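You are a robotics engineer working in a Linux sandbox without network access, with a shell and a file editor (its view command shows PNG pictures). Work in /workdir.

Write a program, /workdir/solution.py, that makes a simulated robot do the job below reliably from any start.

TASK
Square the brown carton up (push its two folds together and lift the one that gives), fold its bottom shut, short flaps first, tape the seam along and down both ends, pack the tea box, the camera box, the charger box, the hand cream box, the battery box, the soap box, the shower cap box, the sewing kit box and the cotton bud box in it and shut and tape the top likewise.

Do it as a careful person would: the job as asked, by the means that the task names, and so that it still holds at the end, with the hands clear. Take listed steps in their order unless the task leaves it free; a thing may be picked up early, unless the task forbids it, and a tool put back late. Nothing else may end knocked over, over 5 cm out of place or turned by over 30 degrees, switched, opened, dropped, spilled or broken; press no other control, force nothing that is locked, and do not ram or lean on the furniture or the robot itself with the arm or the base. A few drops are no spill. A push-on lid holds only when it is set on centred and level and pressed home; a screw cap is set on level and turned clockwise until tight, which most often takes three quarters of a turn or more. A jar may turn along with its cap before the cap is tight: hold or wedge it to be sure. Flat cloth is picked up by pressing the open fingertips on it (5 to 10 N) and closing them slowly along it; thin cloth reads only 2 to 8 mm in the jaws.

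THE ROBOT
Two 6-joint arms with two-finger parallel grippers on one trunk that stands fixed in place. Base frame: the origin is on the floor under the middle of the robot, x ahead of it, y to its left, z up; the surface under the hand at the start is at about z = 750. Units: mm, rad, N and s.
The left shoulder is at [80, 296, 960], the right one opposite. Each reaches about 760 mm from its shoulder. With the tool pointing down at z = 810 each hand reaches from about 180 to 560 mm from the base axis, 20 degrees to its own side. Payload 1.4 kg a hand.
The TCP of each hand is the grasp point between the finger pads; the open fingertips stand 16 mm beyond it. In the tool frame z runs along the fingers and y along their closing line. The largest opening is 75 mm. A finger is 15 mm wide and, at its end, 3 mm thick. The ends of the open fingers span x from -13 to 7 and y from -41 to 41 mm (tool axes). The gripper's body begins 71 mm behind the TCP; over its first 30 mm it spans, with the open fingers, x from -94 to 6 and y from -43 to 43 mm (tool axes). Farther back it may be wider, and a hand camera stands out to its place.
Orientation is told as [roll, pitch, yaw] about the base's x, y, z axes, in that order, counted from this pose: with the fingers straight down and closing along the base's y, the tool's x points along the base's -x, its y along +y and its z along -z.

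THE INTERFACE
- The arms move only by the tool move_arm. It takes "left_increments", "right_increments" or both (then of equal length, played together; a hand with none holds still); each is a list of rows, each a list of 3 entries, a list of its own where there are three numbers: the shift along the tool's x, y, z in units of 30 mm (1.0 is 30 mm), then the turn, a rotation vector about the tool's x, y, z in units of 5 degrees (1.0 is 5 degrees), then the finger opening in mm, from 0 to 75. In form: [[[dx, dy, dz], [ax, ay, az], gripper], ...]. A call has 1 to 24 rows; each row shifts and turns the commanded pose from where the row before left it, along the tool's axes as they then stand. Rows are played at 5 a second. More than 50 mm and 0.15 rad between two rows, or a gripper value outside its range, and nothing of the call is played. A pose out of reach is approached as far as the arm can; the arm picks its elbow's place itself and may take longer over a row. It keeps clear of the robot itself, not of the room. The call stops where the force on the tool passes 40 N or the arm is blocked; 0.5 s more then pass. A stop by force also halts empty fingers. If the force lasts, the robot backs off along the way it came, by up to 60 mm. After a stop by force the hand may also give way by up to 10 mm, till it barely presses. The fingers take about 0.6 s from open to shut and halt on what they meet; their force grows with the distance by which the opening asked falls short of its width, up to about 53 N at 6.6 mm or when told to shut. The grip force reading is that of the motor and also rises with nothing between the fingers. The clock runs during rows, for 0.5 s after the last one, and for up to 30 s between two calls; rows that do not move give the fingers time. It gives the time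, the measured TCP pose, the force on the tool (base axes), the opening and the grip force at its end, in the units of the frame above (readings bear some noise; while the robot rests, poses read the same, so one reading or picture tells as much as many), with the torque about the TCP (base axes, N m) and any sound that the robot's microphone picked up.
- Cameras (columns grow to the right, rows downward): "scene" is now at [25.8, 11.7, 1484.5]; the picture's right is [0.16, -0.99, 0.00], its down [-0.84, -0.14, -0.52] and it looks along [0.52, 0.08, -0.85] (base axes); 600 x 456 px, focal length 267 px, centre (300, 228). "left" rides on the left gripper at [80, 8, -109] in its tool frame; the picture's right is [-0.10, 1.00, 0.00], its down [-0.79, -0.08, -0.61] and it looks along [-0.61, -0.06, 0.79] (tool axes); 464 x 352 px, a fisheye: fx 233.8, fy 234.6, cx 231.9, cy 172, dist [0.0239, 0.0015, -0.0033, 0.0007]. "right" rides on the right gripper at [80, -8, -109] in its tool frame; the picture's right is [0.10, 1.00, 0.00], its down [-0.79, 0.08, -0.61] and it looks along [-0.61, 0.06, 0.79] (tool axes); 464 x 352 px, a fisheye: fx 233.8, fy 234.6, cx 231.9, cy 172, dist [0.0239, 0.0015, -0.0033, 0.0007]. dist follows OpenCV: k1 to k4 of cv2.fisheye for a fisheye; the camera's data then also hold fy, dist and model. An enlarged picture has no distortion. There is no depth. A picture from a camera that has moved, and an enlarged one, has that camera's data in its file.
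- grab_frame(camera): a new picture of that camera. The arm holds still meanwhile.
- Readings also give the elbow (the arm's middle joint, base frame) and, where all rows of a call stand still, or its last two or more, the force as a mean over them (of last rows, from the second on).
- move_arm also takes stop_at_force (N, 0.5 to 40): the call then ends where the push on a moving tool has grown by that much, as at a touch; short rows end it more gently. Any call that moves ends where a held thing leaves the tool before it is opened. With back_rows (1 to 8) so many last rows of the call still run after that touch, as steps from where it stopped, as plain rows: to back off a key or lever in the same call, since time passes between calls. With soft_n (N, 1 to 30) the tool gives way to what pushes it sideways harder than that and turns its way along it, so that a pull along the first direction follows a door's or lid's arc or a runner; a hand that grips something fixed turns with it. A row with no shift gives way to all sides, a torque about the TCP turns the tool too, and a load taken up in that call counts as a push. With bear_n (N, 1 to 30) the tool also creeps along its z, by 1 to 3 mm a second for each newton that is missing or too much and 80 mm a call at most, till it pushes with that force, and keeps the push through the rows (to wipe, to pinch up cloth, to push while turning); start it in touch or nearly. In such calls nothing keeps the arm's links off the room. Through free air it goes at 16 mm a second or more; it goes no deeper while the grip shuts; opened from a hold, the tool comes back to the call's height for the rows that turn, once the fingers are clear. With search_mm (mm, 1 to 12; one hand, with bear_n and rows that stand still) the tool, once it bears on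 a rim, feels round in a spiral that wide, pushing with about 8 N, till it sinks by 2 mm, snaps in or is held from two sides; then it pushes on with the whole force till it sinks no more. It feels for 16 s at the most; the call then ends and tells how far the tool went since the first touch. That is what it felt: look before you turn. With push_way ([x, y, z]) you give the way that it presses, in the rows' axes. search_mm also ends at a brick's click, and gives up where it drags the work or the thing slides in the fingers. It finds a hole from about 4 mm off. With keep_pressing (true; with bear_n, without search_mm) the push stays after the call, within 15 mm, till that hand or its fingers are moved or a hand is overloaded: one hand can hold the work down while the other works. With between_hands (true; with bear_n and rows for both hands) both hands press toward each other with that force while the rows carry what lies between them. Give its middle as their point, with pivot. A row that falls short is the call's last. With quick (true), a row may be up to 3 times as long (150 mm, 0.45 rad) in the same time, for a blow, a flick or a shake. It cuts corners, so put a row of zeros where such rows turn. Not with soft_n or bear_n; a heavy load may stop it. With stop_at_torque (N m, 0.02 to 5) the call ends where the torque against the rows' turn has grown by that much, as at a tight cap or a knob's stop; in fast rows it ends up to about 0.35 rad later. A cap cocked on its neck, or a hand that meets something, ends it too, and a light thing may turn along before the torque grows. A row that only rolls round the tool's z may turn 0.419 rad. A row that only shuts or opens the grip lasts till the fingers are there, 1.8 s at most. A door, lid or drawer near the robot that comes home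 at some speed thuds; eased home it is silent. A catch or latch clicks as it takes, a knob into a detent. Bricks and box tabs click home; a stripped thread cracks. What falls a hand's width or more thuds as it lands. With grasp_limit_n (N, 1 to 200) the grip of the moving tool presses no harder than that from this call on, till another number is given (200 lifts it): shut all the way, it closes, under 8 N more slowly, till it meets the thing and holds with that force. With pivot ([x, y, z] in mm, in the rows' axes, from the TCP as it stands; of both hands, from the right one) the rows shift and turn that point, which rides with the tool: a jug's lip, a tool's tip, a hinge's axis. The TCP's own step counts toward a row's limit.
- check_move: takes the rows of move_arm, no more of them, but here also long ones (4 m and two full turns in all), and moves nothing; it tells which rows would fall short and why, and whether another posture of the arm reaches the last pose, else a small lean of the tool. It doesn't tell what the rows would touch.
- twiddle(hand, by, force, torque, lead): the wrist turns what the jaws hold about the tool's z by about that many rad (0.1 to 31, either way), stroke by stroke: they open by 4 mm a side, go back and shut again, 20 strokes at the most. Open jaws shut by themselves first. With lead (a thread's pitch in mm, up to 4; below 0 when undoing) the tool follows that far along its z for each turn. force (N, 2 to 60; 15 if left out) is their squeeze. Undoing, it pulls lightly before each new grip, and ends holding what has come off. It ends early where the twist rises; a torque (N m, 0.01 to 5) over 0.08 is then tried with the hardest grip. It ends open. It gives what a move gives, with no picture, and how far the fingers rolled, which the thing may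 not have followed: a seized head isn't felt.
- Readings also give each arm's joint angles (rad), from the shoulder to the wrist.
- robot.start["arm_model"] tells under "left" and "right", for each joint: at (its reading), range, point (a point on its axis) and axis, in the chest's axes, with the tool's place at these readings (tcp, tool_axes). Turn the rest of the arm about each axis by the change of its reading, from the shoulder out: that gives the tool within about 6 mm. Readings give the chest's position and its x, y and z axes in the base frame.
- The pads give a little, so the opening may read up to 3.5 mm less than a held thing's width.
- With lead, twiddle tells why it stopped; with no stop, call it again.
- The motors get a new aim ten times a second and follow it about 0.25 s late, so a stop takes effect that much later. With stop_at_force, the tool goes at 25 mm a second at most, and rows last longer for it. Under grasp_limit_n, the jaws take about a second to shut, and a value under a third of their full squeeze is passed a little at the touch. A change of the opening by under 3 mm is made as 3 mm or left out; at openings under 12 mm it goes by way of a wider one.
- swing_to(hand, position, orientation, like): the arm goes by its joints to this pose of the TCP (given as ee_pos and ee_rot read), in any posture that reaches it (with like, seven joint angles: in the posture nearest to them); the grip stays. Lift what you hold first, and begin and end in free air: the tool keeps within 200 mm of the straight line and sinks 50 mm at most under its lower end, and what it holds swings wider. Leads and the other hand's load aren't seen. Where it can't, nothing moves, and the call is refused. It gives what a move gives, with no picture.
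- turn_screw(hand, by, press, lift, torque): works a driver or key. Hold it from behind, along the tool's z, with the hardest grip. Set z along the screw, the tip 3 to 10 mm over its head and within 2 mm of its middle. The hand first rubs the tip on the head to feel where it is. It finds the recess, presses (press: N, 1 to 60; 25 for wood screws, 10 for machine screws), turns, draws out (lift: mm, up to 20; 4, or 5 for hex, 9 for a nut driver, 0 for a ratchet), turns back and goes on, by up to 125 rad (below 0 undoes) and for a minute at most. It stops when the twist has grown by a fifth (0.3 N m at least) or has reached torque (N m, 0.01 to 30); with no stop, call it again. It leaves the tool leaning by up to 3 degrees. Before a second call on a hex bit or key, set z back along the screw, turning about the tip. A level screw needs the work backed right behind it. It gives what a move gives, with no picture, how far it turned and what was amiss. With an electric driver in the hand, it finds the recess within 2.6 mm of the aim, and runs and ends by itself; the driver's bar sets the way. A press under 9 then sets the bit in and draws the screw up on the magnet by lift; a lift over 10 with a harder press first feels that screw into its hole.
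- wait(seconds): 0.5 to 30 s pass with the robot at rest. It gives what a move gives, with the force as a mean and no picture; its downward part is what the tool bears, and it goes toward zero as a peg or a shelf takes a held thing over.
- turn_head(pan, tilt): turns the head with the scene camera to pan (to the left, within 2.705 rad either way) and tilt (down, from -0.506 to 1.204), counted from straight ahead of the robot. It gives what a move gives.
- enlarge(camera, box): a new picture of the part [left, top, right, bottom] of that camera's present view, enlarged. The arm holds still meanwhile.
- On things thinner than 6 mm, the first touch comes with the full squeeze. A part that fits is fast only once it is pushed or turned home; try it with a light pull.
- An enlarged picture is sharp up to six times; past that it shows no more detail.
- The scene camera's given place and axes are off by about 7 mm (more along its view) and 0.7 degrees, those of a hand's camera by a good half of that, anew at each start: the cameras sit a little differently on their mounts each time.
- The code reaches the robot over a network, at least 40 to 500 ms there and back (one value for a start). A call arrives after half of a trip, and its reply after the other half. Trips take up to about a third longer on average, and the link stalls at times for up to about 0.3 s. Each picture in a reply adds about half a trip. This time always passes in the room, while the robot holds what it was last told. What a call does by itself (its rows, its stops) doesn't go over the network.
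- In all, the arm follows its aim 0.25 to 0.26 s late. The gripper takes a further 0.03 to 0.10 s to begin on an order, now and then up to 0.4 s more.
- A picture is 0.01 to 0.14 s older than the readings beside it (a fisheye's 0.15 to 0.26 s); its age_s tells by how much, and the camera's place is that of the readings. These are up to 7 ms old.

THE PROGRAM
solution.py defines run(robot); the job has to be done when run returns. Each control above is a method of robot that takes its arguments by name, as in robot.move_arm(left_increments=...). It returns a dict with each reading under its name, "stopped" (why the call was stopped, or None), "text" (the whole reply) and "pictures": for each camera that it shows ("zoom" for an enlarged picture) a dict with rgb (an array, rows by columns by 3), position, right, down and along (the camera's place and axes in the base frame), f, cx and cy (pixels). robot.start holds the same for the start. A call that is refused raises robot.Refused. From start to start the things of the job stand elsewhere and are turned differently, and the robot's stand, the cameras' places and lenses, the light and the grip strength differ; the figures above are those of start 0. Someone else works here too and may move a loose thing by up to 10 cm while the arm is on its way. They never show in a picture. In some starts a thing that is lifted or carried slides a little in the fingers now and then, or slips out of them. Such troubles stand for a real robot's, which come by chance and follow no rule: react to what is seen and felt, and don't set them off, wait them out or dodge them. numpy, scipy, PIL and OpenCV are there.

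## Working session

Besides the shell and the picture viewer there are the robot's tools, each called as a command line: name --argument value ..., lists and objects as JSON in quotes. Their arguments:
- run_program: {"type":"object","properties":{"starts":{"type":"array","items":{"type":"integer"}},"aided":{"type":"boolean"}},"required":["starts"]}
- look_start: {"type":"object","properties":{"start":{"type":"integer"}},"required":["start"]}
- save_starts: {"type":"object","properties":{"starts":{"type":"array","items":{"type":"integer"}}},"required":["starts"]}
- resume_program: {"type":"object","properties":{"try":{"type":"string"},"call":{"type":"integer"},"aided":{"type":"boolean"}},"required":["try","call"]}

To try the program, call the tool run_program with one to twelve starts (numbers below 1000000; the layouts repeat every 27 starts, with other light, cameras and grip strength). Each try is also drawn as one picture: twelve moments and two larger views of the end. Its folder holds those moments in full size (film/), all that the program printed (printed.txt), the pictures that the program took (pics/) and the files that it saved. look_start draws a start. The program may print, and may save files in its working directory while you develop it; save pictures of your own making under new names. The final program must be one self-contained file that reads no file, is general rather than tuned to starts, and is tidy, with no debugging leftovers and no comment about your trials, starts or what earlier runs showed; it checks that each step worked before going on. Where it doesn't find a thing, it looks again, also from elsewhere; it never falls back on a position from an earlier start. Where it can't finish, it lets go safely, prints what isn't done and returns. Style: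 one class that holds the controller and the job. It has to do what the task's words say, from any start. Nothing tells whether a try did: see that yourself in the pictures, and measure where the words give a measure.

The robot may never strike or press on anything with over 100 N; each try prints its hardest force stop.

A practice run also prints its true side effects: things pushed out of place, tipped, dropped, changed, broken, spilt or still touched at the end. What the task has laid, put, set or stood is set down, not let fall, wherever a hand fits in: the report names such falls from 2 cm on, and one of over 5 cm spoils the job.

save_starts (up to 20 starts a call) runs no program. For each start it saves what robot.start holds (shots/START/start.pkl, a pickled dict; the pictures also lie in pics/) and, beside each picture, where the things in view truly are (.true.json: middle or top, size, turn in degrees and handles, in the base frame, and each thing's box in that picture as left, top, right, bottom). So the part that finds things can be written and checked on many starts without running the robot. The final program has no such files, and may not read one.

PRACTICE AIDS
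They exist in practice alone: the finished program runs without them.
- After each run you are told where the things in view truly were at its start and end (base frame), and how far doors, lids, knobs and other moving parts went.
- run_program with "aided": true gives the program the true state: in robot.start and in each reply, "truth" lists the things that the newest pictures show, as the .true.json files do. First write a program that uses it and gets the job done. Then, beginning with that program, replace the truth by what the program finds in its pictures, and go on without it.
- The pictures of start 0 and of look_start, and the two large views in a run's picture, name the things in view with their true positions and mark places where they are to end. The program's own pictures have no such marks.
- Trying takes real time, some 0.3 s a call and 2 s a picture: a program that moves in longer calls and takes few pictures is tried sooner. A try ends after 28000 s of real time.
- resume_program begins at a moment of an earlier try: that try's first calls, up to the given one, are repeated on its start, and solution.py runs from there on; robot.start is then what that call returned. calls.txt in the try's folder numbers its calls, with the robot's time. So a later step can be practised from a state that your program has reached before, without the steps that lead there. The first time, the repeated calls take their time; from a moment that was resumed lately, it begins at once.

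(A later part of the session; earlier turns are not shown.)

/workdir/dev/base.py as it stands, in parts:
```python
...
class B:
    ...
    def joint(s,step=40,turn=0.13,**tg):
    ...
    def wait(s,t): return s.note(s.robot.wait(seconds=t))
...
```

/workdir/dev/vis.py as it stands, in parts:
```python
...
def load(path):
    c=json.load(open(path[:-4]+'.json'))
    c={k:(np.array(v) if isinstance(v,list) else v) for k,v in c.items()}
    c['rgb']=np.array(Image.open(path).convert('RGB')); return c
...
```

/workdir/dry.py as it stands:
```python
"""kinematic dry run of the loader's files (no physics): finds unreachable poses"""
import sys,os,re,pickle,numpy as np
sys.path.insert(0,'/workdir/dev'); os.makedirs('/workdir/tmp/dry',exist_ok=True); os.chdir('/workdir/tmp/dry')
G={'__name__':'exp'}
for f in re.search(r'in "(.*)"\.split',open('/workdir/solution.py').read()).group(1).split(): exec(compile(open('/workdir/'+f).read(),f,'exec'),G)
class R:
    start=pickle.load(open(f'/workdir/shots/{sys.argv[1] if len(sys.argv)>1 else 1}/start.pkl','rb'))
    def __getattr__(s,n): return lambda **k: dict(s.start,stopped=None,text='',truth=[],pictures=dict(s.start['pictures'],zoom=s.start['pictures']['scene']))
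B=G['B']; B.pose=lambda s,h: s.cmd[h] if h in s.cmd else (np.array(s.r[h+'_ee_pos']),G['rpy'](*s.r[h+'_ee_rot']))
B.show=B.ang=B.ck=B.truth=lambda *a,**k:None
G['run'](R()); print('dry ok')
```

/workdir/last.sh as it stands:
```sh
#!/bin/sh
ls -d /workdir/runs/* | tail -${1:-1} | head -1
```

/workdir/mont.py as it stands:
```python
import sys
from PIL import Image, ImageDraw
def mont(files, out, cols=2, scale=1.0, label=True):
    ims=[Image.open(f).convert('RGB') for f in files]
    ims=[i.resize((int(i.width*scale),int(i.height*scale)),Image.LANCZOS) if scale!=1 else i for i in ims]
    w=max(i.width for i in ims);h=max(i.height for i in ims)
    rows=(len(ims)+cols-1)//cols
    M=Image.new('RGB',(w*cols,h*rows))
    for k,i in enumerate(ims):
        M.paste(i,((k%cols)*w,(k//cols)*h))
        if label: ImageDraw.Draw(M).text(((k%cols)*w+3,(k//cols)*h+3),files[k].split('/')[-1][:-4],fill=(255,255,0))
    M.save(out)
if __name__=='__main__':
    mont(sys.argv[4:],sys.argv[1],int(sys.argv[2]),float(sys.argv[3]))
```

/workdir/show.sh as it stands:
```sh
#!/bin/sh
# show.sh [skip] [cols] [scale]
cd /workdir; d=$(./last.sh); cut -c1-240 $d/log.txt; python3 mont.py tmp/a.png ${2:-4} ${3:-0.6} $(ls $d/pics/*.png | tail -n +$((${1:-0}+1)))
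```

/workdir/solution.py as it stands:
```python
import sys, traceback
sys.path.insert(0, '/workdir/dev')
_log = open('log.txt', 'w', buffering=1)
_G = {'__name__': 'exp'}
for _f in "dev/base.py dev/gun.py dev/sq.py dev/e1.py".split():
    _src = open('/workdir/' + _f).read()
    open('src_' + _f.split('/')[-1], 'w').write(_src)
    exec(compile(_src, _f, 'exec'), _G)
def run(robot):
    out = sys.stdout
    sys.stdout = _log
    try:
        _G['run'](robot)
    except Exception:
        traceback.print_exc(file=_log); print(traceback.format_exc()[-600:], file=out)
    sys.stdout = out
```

resume_program --try "runs/025_start1" --call 33 --aided true

```text
start 1: the program ran to its end; ended at 75 s after 23 calls; force stops 0; side effects: post carton back is still touched; picture: runs/028_start1/film.png
truly, at the start (base frame, mm): brown carton middle [470.0, -60.0, 752.0], turned -90.0 degrees; tea box middle [409.0, 318.0, 773.0], turned -147.0 degrees; brown carton inside top [425.0, -60.0, 838.0], turned -90.0 degrees; camera box middle [517.0, 304.0, 772.0], turned 94.0 degrees; charger box middle [616.0, 211.0, 767.0], turned -134.0 degrees; hand cream box middle [540.0, 130.0, 768.0], turned -87.0 degrees; battery box middle [711.0, -104.0, 764.0], turned -3.0 degrees; soap box middle [449.0, 214.0, 762.0], turned 11.0 degrees; shower cap box middle [713.0, 95.0, 762.0], turned -14.0 degrees; sewing kit box middle [340.0, 221.0, 760.0], turned 140.0 degrees; cotton bud box middle [660.0, -239.0, 761.0], turned 65.0 degrees; blue tape gun middle [488.0, -461.0, 779.0], turned 2.0 degrees; brown carton back bottom flap middle [376.0, -230.0, 762.0], turned to 0.0 degrees (shut 90.0, open 0.0); brown carton left bottom flap middle [380.0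, -25.0, 759.0], turned to 0.0 degrees (shut 90.0, open 0.0); brown carton left wall middle [470.0, -25.0, 759.0], turned to 2.0 degrees (shut 90.0, open 0.0); brown carton front bottom flap middle [376.0, -60.0, 752.0], turned to 0.0 degrees (shut 90.0, open 0.0)
truly, at the end (base frame, mm): brown carton middle [462.0, -36.0, 752.0], turned -94.0 degrees; tea box middle [409.0, 318.0, 773.0], turned -147.0 degrees; brown carton inside top [418.0, -33.0, 838.0], turned -94.0 degrees; camera box middle [517.0, 304.0, 772.0], turned 94.0 degrees; charger box middle [616.0, 211.0, 767.0], turned -134.0 degrees; hand cream box middle [540.0, 130.0, 768.0], turned -87.0 degrees; battery box middle [711.0, -104.0, 764.0], turned -3.0 degrees; soap box middle [449.0, 214.0, 762.0], turned 11.0 degrees; shower cap box middle [713.0, 95.0, 762.0], turned -14.0 degrees; sewing kit box middle [340.0, 221.0, 760.0], turned 140.0 degrees; cotton bud box middle [660.0, -239.0, 761.0], turned 65.0 degrees; brown carton back wall middle [454.0, -157.0, 874.0], turned to 135.7 degrees (shut 90.0, open 0.0); brown carton right wall middle [451.0, -218.0, 812.0], turned to 44.3 degrees (shut 90.0, open 0.0); brown carton left wall middle [466.0, 24.0, 814.0], turned to 44.3 degrees (shut 90.0, open 0.0); brown carton back bottom flap middle [361.0, -151.0, 875.0], turned to -0.6 degrees (shut 90.0, open 0.0); brown carton right bottom flap middle [361.0, -211.0, 812.0], turned to 1.3 degrees (shut 90.0, open 0.0)
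truly, parts that move: brown carton back bottom flap turns from 90 (shut) to 0 (open) degrees: 0 at the start, -0.6 to 0.1 on the way, -0.6 at the end; brown carton left bottom flap turns from 90 (shut) to 0 (open) degrees: 0 at the start, 0 to 0 on the way, 0 at the end; brown carton left wall turns from 90 (shut) to 0 (open) degrees: 2 at the start, 2 to 87.4 on the way, 44.3 at the end; brown carton front bottom flap turns from 90 (shut) to 0 (open) degrees: 0 at the start, 0 to 0 on the way, 0 at the end; brown carton right wall turns from 90 (shut) to 0 (open) degrees: 76.7 at the start, 44.3 to 87.4 on the way, 44.3 at the end; brown carton right bottom flap turns from 90 (shut) to 0 (open) degrees: -0 at the start, -0 to 4.7 on the way, 1.3 at the end; brown carton back wall turns from 90 (shut) to 0 (open) degrees: 103.3 at the start, 101.7 to 135.7 on the way, 135.7 at the end; brown carton right top flap turns from 90 (shut) to 0 (open) degrees: -0 at the start, -0 to -0 on the way, -0 at the end
```

```bash
cd /workdir; ./show.sh 2 5 0.5
```

```text
 l p=[454.7  17.8 860. ] err=[11.9 28.4 -8.4] [2.6 0.3 7.8] F=[-5.4, 8.7, 3.9] op=50.1
 r p=[ 463.8 -256.2  859.7] err=[ 17.4 -29.    3.2] [-3.  -2.2 -7.5] F=[-1.2, -9.6, 3.9] op=49.8
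    {'Bbf': 0.1, 'Btf': 0.0, 'Bw': 103.3, 'lbf': 0.0, 'ltf': -0.0, 'lw': 87.4, 'rbf': 0.6, 'rtf': -0.0, 'rw': 87.4} [[480.0, -115.0, 752.0], -90.0, 0]
 l p=[449.9  26.4 876.5] err=[  9.6  25.2 -33.2] [4.7 3.7 6.9] F=[-1.4, 5.8, -4.5] op=50.4
 r p=[ 457.9 -247.3  895.8] err=[ 14.7 -25.4  -5.3] [-3.1 -1.1 -6.6] F=[1.4, -6.5, -3.7] op=49.6
    {'lbf': 0.0, 'ltf': -0.0, 'lw': 82.7, 'rbf': 0.6, 'rtf': -0.0, 'rw': 82.7} [[466.0, -107.0, 776.0], -89.0, 6]
 l p=[444.1  23.9 912.6] err=[  4.6  16.8 -23.6] [3.4 2.  4.5] F=[-0.8, 3.3, -2.9] op=50.4
 r p=[ 447.9 -229.6  922.7] err=[  6.4 -14.2  -4.6] [-2.  -0.4 -3.5] F=[-2.2, -3.5, -1.1] op=49.8
    {'lbf': 0.0, 'lw': 63.5, 'rbf': 4.7, 'rtf': -0.0, 'rw': 63.5} [[467.0, -88.0, 792.0], -85.0, 20]
 l p=[440.8  16.1 940.8] err=[  1.3   2.9 -12.5] [1.9 0.3 1.4] F=[-1.8, 0.3, -2.3] op=50.4
 r p=[ 440.  -213.7  939.5] err=[-1.2 -3.7 -5.9] [-0.3  0.5 -0.9] F=[-4.0, -0.1, -1.0] op=49.6
    {'Bw': 126.0, 'lbf': 0.0, 'lw': 54.0, 'rbf': 3.4, 'rw': 54.0} [[474.0, -77.0, 808.0], -84.0, 28]
 l p=[438.2  18.5 956.9] err=[-1.7 -0.9 -5.3] [ 0.7 -0.2  0.2] F=[-1.6, -0.6, -1.2] op=50.4
 r p=[ 439.5 -205.3  957.4] err=[-2.  -0.8  1.4] [ 0.2 -0.4 -0.2] F=[-5.9, 3.0, -0.7] op=49.6
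    {'Bbf': -0.6, 'Bw': 102.0, 'lw': 78.0, 'rbf': 1.3, 'rw': 78.0} [[462.0, -36.0, 752.0], -94.0, 0]
 l p=[437.9  24.3 960.5] err=[-2.6 -1.4 -2.8] [ 0.8 -0.6  0.1] F=[-5.7, 0.7, -1.0] op=50.4
 r p=[ 440.7 -200.6  959.7] err=[-1.9 -0.5  1.2] [-0.  -0.9 -0.1] F=[-4.1, 1.2, -1.3] op=49.6
    {'Bbf': -0.6, 'Bw': 103.3, 'lw': 76.7, 'rbf': 1.3, 'rw': 76.7} [[462.0, -36.0, 752.0], -94.0, 0]
 l p=[439.7  30.3 954.6] err=[-1.3 -1.6 -2.3] [ 0.7 -0.9 -0.1] F=[-6.0, 1.2, -2.6] op=50.4
 r p=[ 442.5 -193.5  957.1] err=[-1.2  1.   3.4] [ 0.6 -1.1 -0.1] F=[-5.6, 1.8, -1.9] op=49.6
    {'Bbf': -0.6, 'Bw': 103.3, 'lw': 76.7, 'rbf': 1.3, 'rw': 76.7} [[462.0, -36.0, 752.0], -94.0, 0]
 l p=[440.4  37.  940. ] err=[-0.9 -1.1 -2.3] [ 0.8 -0.2  0.1] F=[-0.6, -0.6, -0.5] op=50.4
 r p=[ 444.5 -182.5  946.4] err=[-0.6  1.8  4.3] [ 1.  -1.   0.1] F=[-6.8, 1.1, -1.9] op=49.6
    {'Bbf': -0.6, 'Bw': 104.8, 'lbf': 0.0, 'lw': 75.2, 'rw': 75.2} [[462.0, -36.0, 752.0], -94.0, 0]
 l p=[437.8  42.4 910.7] err=[-1.  -1.5  3.4] [1.  0.  0.3] F=[-2.0, -0.5, 1.5] op=50.4
 r p=[ 442.7 -177.6  914.8] err=[0.5 1.3 8. ] [ 0.7 -1.3 -0.1] F=[-3.8, 0.0, 1.2] op=49.6
    {'Bbf': -0.6, 'Bw': 129.2, 'lbf': 0.0, 'lw': 50.8, 'rw': 50.8} [[462.0, -36.0, 752.0], -94.0, 0]
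    {'Bbf': -0.6, 'Bw': 135.7, 'lw': 44.3, 'rbf': 1.3, 'rw': 44.3} [[462.0, -36.0, 752.0], -94.0, 0]
--ck 56  t 74.6
```

View /workdir/tmp/a.png

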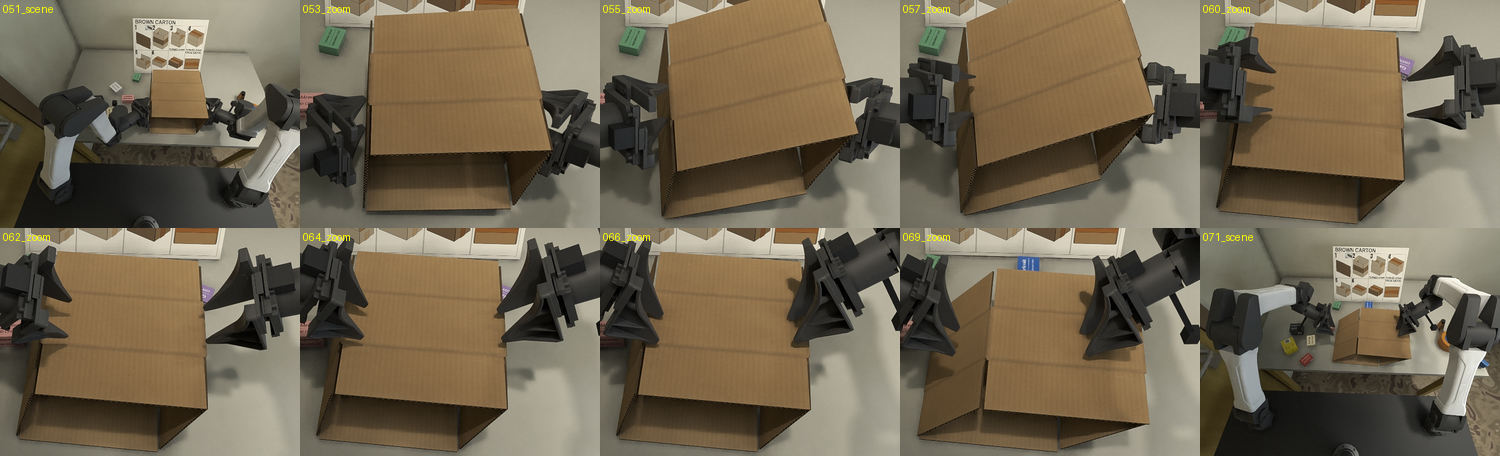

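```bash
cd /workdir
cat > dev/e1.py <<'E'
def run(robot):
    s=B(robot,(25,33)); H=('left','right'); rng=np.random.default_rng(1); D=[]
    for post in range(3):
        base={h:ik(h,V(*[(330,230,1000),(480,230,980),(420,150,1080)][post])*V(1,1 if h=='left' else -1,1),deg(0,[0,-40,-75][post],0))[0] for h in H}
        s.joint(**{h:fk(h,base[h]) for h in H}); prev=base
        for k in range(9):
            q={h:base[h]+rng.uniform(-1,1,6)*V(.07,.07,.07,.12,.12,.15) for h in H}
            s.joint(**{h:fk(h,q[h]) for h in H})
            for h in H: D.append((h,post,q[h],prev[h],s.q(h)))
            prev=q
        s.wait(2)
        for h in H: print('creep',np.degrees(s.q(h)-D[-2+H.index(h)][4])*10)
    pickle.dump(D,open('fr.pkl','wb'))
E
python3 dry.py | tail -1
```

```text
dry ok
```

resume_program --try "runs/025_start1" --call 33 --aided true

```text
start 1: the program ran to its end; ended at 96 s after 33 calls; force stops 0; side effects: none; picture: runs/029_start1/film.png
truly, at the start (base frame, mm): brown carton middle [470.0, -60.0, 752.0], turned -90.0 degrees; tea box middle [409.0, 318.0, 773.0], turned -147.0 degrees; brown carton inside top [425.0, -60.0, 838.0], turned -90.0 degrees; camera box middle [517.0, 304.0, 772.0], turned 94.0 degrees; charger box middle [616.0, 211.0, 767.0], turned -134.0 degrees; hand cream box middle [540.0, 130.0, 768.0], turned -87.0 degrees; battery box middle [711.0, -104.0, 764.0], turned -3.0 degrees; soap box middle [449.0, 214.0, 762.0], turned 11.0 degrees; shower cap box middle [713.0, 95.0, 762.0], turned -14.0 degrees; sewing kit box middle [340.0, 221.0, 760.0], turned 140.0 degrees; cotton bud box middle [660.0, -239.0, 761.0], turned 65.0 degrees; blue tape gun middle [488.0, -461.0, 779.0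], turned 2.0 degrees; brown carton back bottom flap middle [376.0, -230.0, 762.0], turned to 0.0 degrees (shut 90.0, open 0.0); brown carton left bottom flap middle [380.0, -25.0, 759.0], turned to 0.0 degrees (shut 90.0, open 0.0); brown carton left wall middle [470.0, -25.0, 759.0], turned to 2.0 degrees (shut 90.0, open 0.0); brown carton front bottom flap middle [376.0, -60.0, 752.0], turned to 0.0 degrees (shut 90.0, open 0.0)
truly, at the end (base frame, mm): brown carton middle [471.0, -95.0, 752.0], turned -90.0 degrees; tea box middle [409.0, 318.0, 773.0], turned -147.0 degrees; camera box middle [517.0, 304.0, 772.0], turned 94.0 degrees; charger box middle [616.0, 211.0, 767.0], turned -134.0 degrees; hand cream box middle [540.0, 130.0, 768.0], turned -87.0 degrees; battery box middle [711.0, -104.0, 764.0], turned -3.0 degrees; soap box middle [449.0, 214.0, 762.0], turned 11.0 degrees; shower cap box middle [713.0, 95.0, 762.0], turned -14.0 degrees; sewing kit box middle [340.0, 221.0, 760.0], turned 140.0 degrees; brown carton back wall middle [471.0, -134.0, 921.0], turned to 103.3 degrees (shut 90.0, open 0.0); brown carton back bottom flap middle [377.0, -134.0, 921.0], turned to 0.1 degrees (shut 90.0, open 0.0); brown carton back top flap middle [565.0, -134.0, 921.0], turned to 0.0 degrees (shut 90.0, open 0.0); brown carton left bottom flap middle [381.0, 7.0, 837.0], turned to 0.0 degrees (shut 90.0, open 0.0); brown carton left wall middle [471.0, 7.0, 837.0], turned to 76.7 degrees (shut 90.0, open 0.0); brown carton right wall middle [471.0, -237.0, 836.0], turned to 76.7 degrees (shut 90.0, open 0.0); brown carton right bottom flap middle [381.0, -237.0, 836.0], turned to -0.0 degrees (shut 90.0, open 0.0)
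truly, parts that move: brown carton back bottom flap turns from 90 (shut) to 0 (open) degrees: 0 at the start, 0 to 0.1 on the way, 0.1 at the end; brown carton left bottom flap turns from 90 (shut) to 0 (open) degrees: 0 at the start, 0 to 0 on the way, 0 at the end; brown carton left wall turns from 90 (shut) to 0 (open) degrees: 2 at the start, 2 to 76.7 on the way, 76.7 at the end; brown carton front bottom flap turns from 90 (shut) to 0 (open) degrees: 0 at the start, 0 to 0.2 on the way, 0.2 at the end; brown carton right wall turns from 90 (shut) to 0 (open) degrees: 76.7 at the start, 76.7 to 76.7 on the way, 76.7 at the end; brown carton right bottom flap turns from 90 (shut) to 0 (open) degrees: -0 at the start, -0 to -0 on the way, -0 at the end; brown carton back wall turns from 90 (shut) to 0 (open) degrees: 103.3 at the start, 103.3 to 103.3 on the way, 103.3 at the end; brown carton right top flap turns from 90 (shut) to 0 (open) degrees: -0 at the start, -0 to -0 on the way, -0 at the end
```

```bash
cd /workdir; d=$(./last.sh); cat $d/log.txt; cat > tmp/t.py <<E
import pickle,numpy as np
np.set_printoptions(precision=2,suppress=True,linewidth=170)
D=pickle.load(open('$d/fr.pkl','rb'))
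for h in ('left','right'):
  for post in range(3):
    d=[x for x in D if x[0]==h and x[1]==post]; e=np.degrees([x[4]-x[2] for x in d]); dq=np.degrees([x[2]-x[3] for x in d]); o=[]
    for j in range(6):
        m=abs(dq[:,j])>2.5; A=np.c_[np.ones(m.sum()),-np.sign(dq[m,j])]; c=np.linalg.lstsq(A,e[m,j],rcond=None)[0]; o.append((c[0],c[1],np.std(A@c-e[m,j])))
    o=np.array(o); print(h,post,'bias',o[:,0],'lag',o[:,1],'res',o[:,2])
E
python3 tmp/t.py
```

```text
creep [ 0.   0.   0.  -0.6  0.   0. ]
creep [0. 0. 0. 0. 0. 0.]
creep [-0.6  0.   0.   0.  -1.1  1.1]
creep [0. 0. 0. 0. 0. 0.]
creep [0. 0. 0. 0. 0. 0.]
creep [0. 0. 0. 0. 0. 0.]
left 0 bias [0.44 0.5  0.24 0.29 0.29 0.43] lag [0.41 0.53 0.24 0.44 0.4  0.53] res [0.04 0.05 0.06 0.24 0.09 0.08]
left 1 bias [ 0.23  0.49 -0.17  0.37  0.28  0.08] lag [0.21 0.55 0.75 0.69 0.39 0.5 ] res [0.09 0.13 0.26 0.24 0.04 0.15]
left 2 bias [ 0.34  0.4  -0.02  0.21  0.3   0.05] lag [0.3  0.43 0.46 0.61 0.41 0.43] res [0.04 0.15 0.   0.13 0.13 0.07]
right 0 bias [ 0.16 -0.18 -0.2   0.01 -0.44 -0.11] lag [0.24 0.52 0.2  0.36 0.37 0.36] res [0.2  0.07 0.   0.18 0.08 0.29]
right 1 bias [ 0.14 -0.1  -0.1  -0.1  -0.38  0.19] lag [0.23 0.45 0.5  0.53 0.24 0.4 ] res [0.12 0.   0.   0.28 0.02 0.08]
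right 2 bias [-0.04 -0.21  0.24  0.22 -0.32  0.33] lag [0.31 0.24 0.63 0.3  0.51 0.34] res [0.17 0.12 0.22 0.16 0.19 0.12]
```

```bash
cd /workdir; ls; ls dev runs
```

```text
dev
dry.py
last.sh
mont.py
pics
runs
shots
show.sh
solution.py
start0
tmp
dev:
__pycache__
base.py
e1.py
gun.py
ik.py
kin.py
mk.sh
sq.py
vis.py

runs:
002_start1
003_start0
005_start1
006_start1
007_start1
008_start1
009_start1
010_start1
011_start1
012_start1
013_start1
014_start1
015_start1
016_start1
017_start1
018_start1
019_start1
020_start1
021_start1
022_start1
023_start1
024_start1
025_start1
026_start1
027_start1
028_start1
029_start1
```

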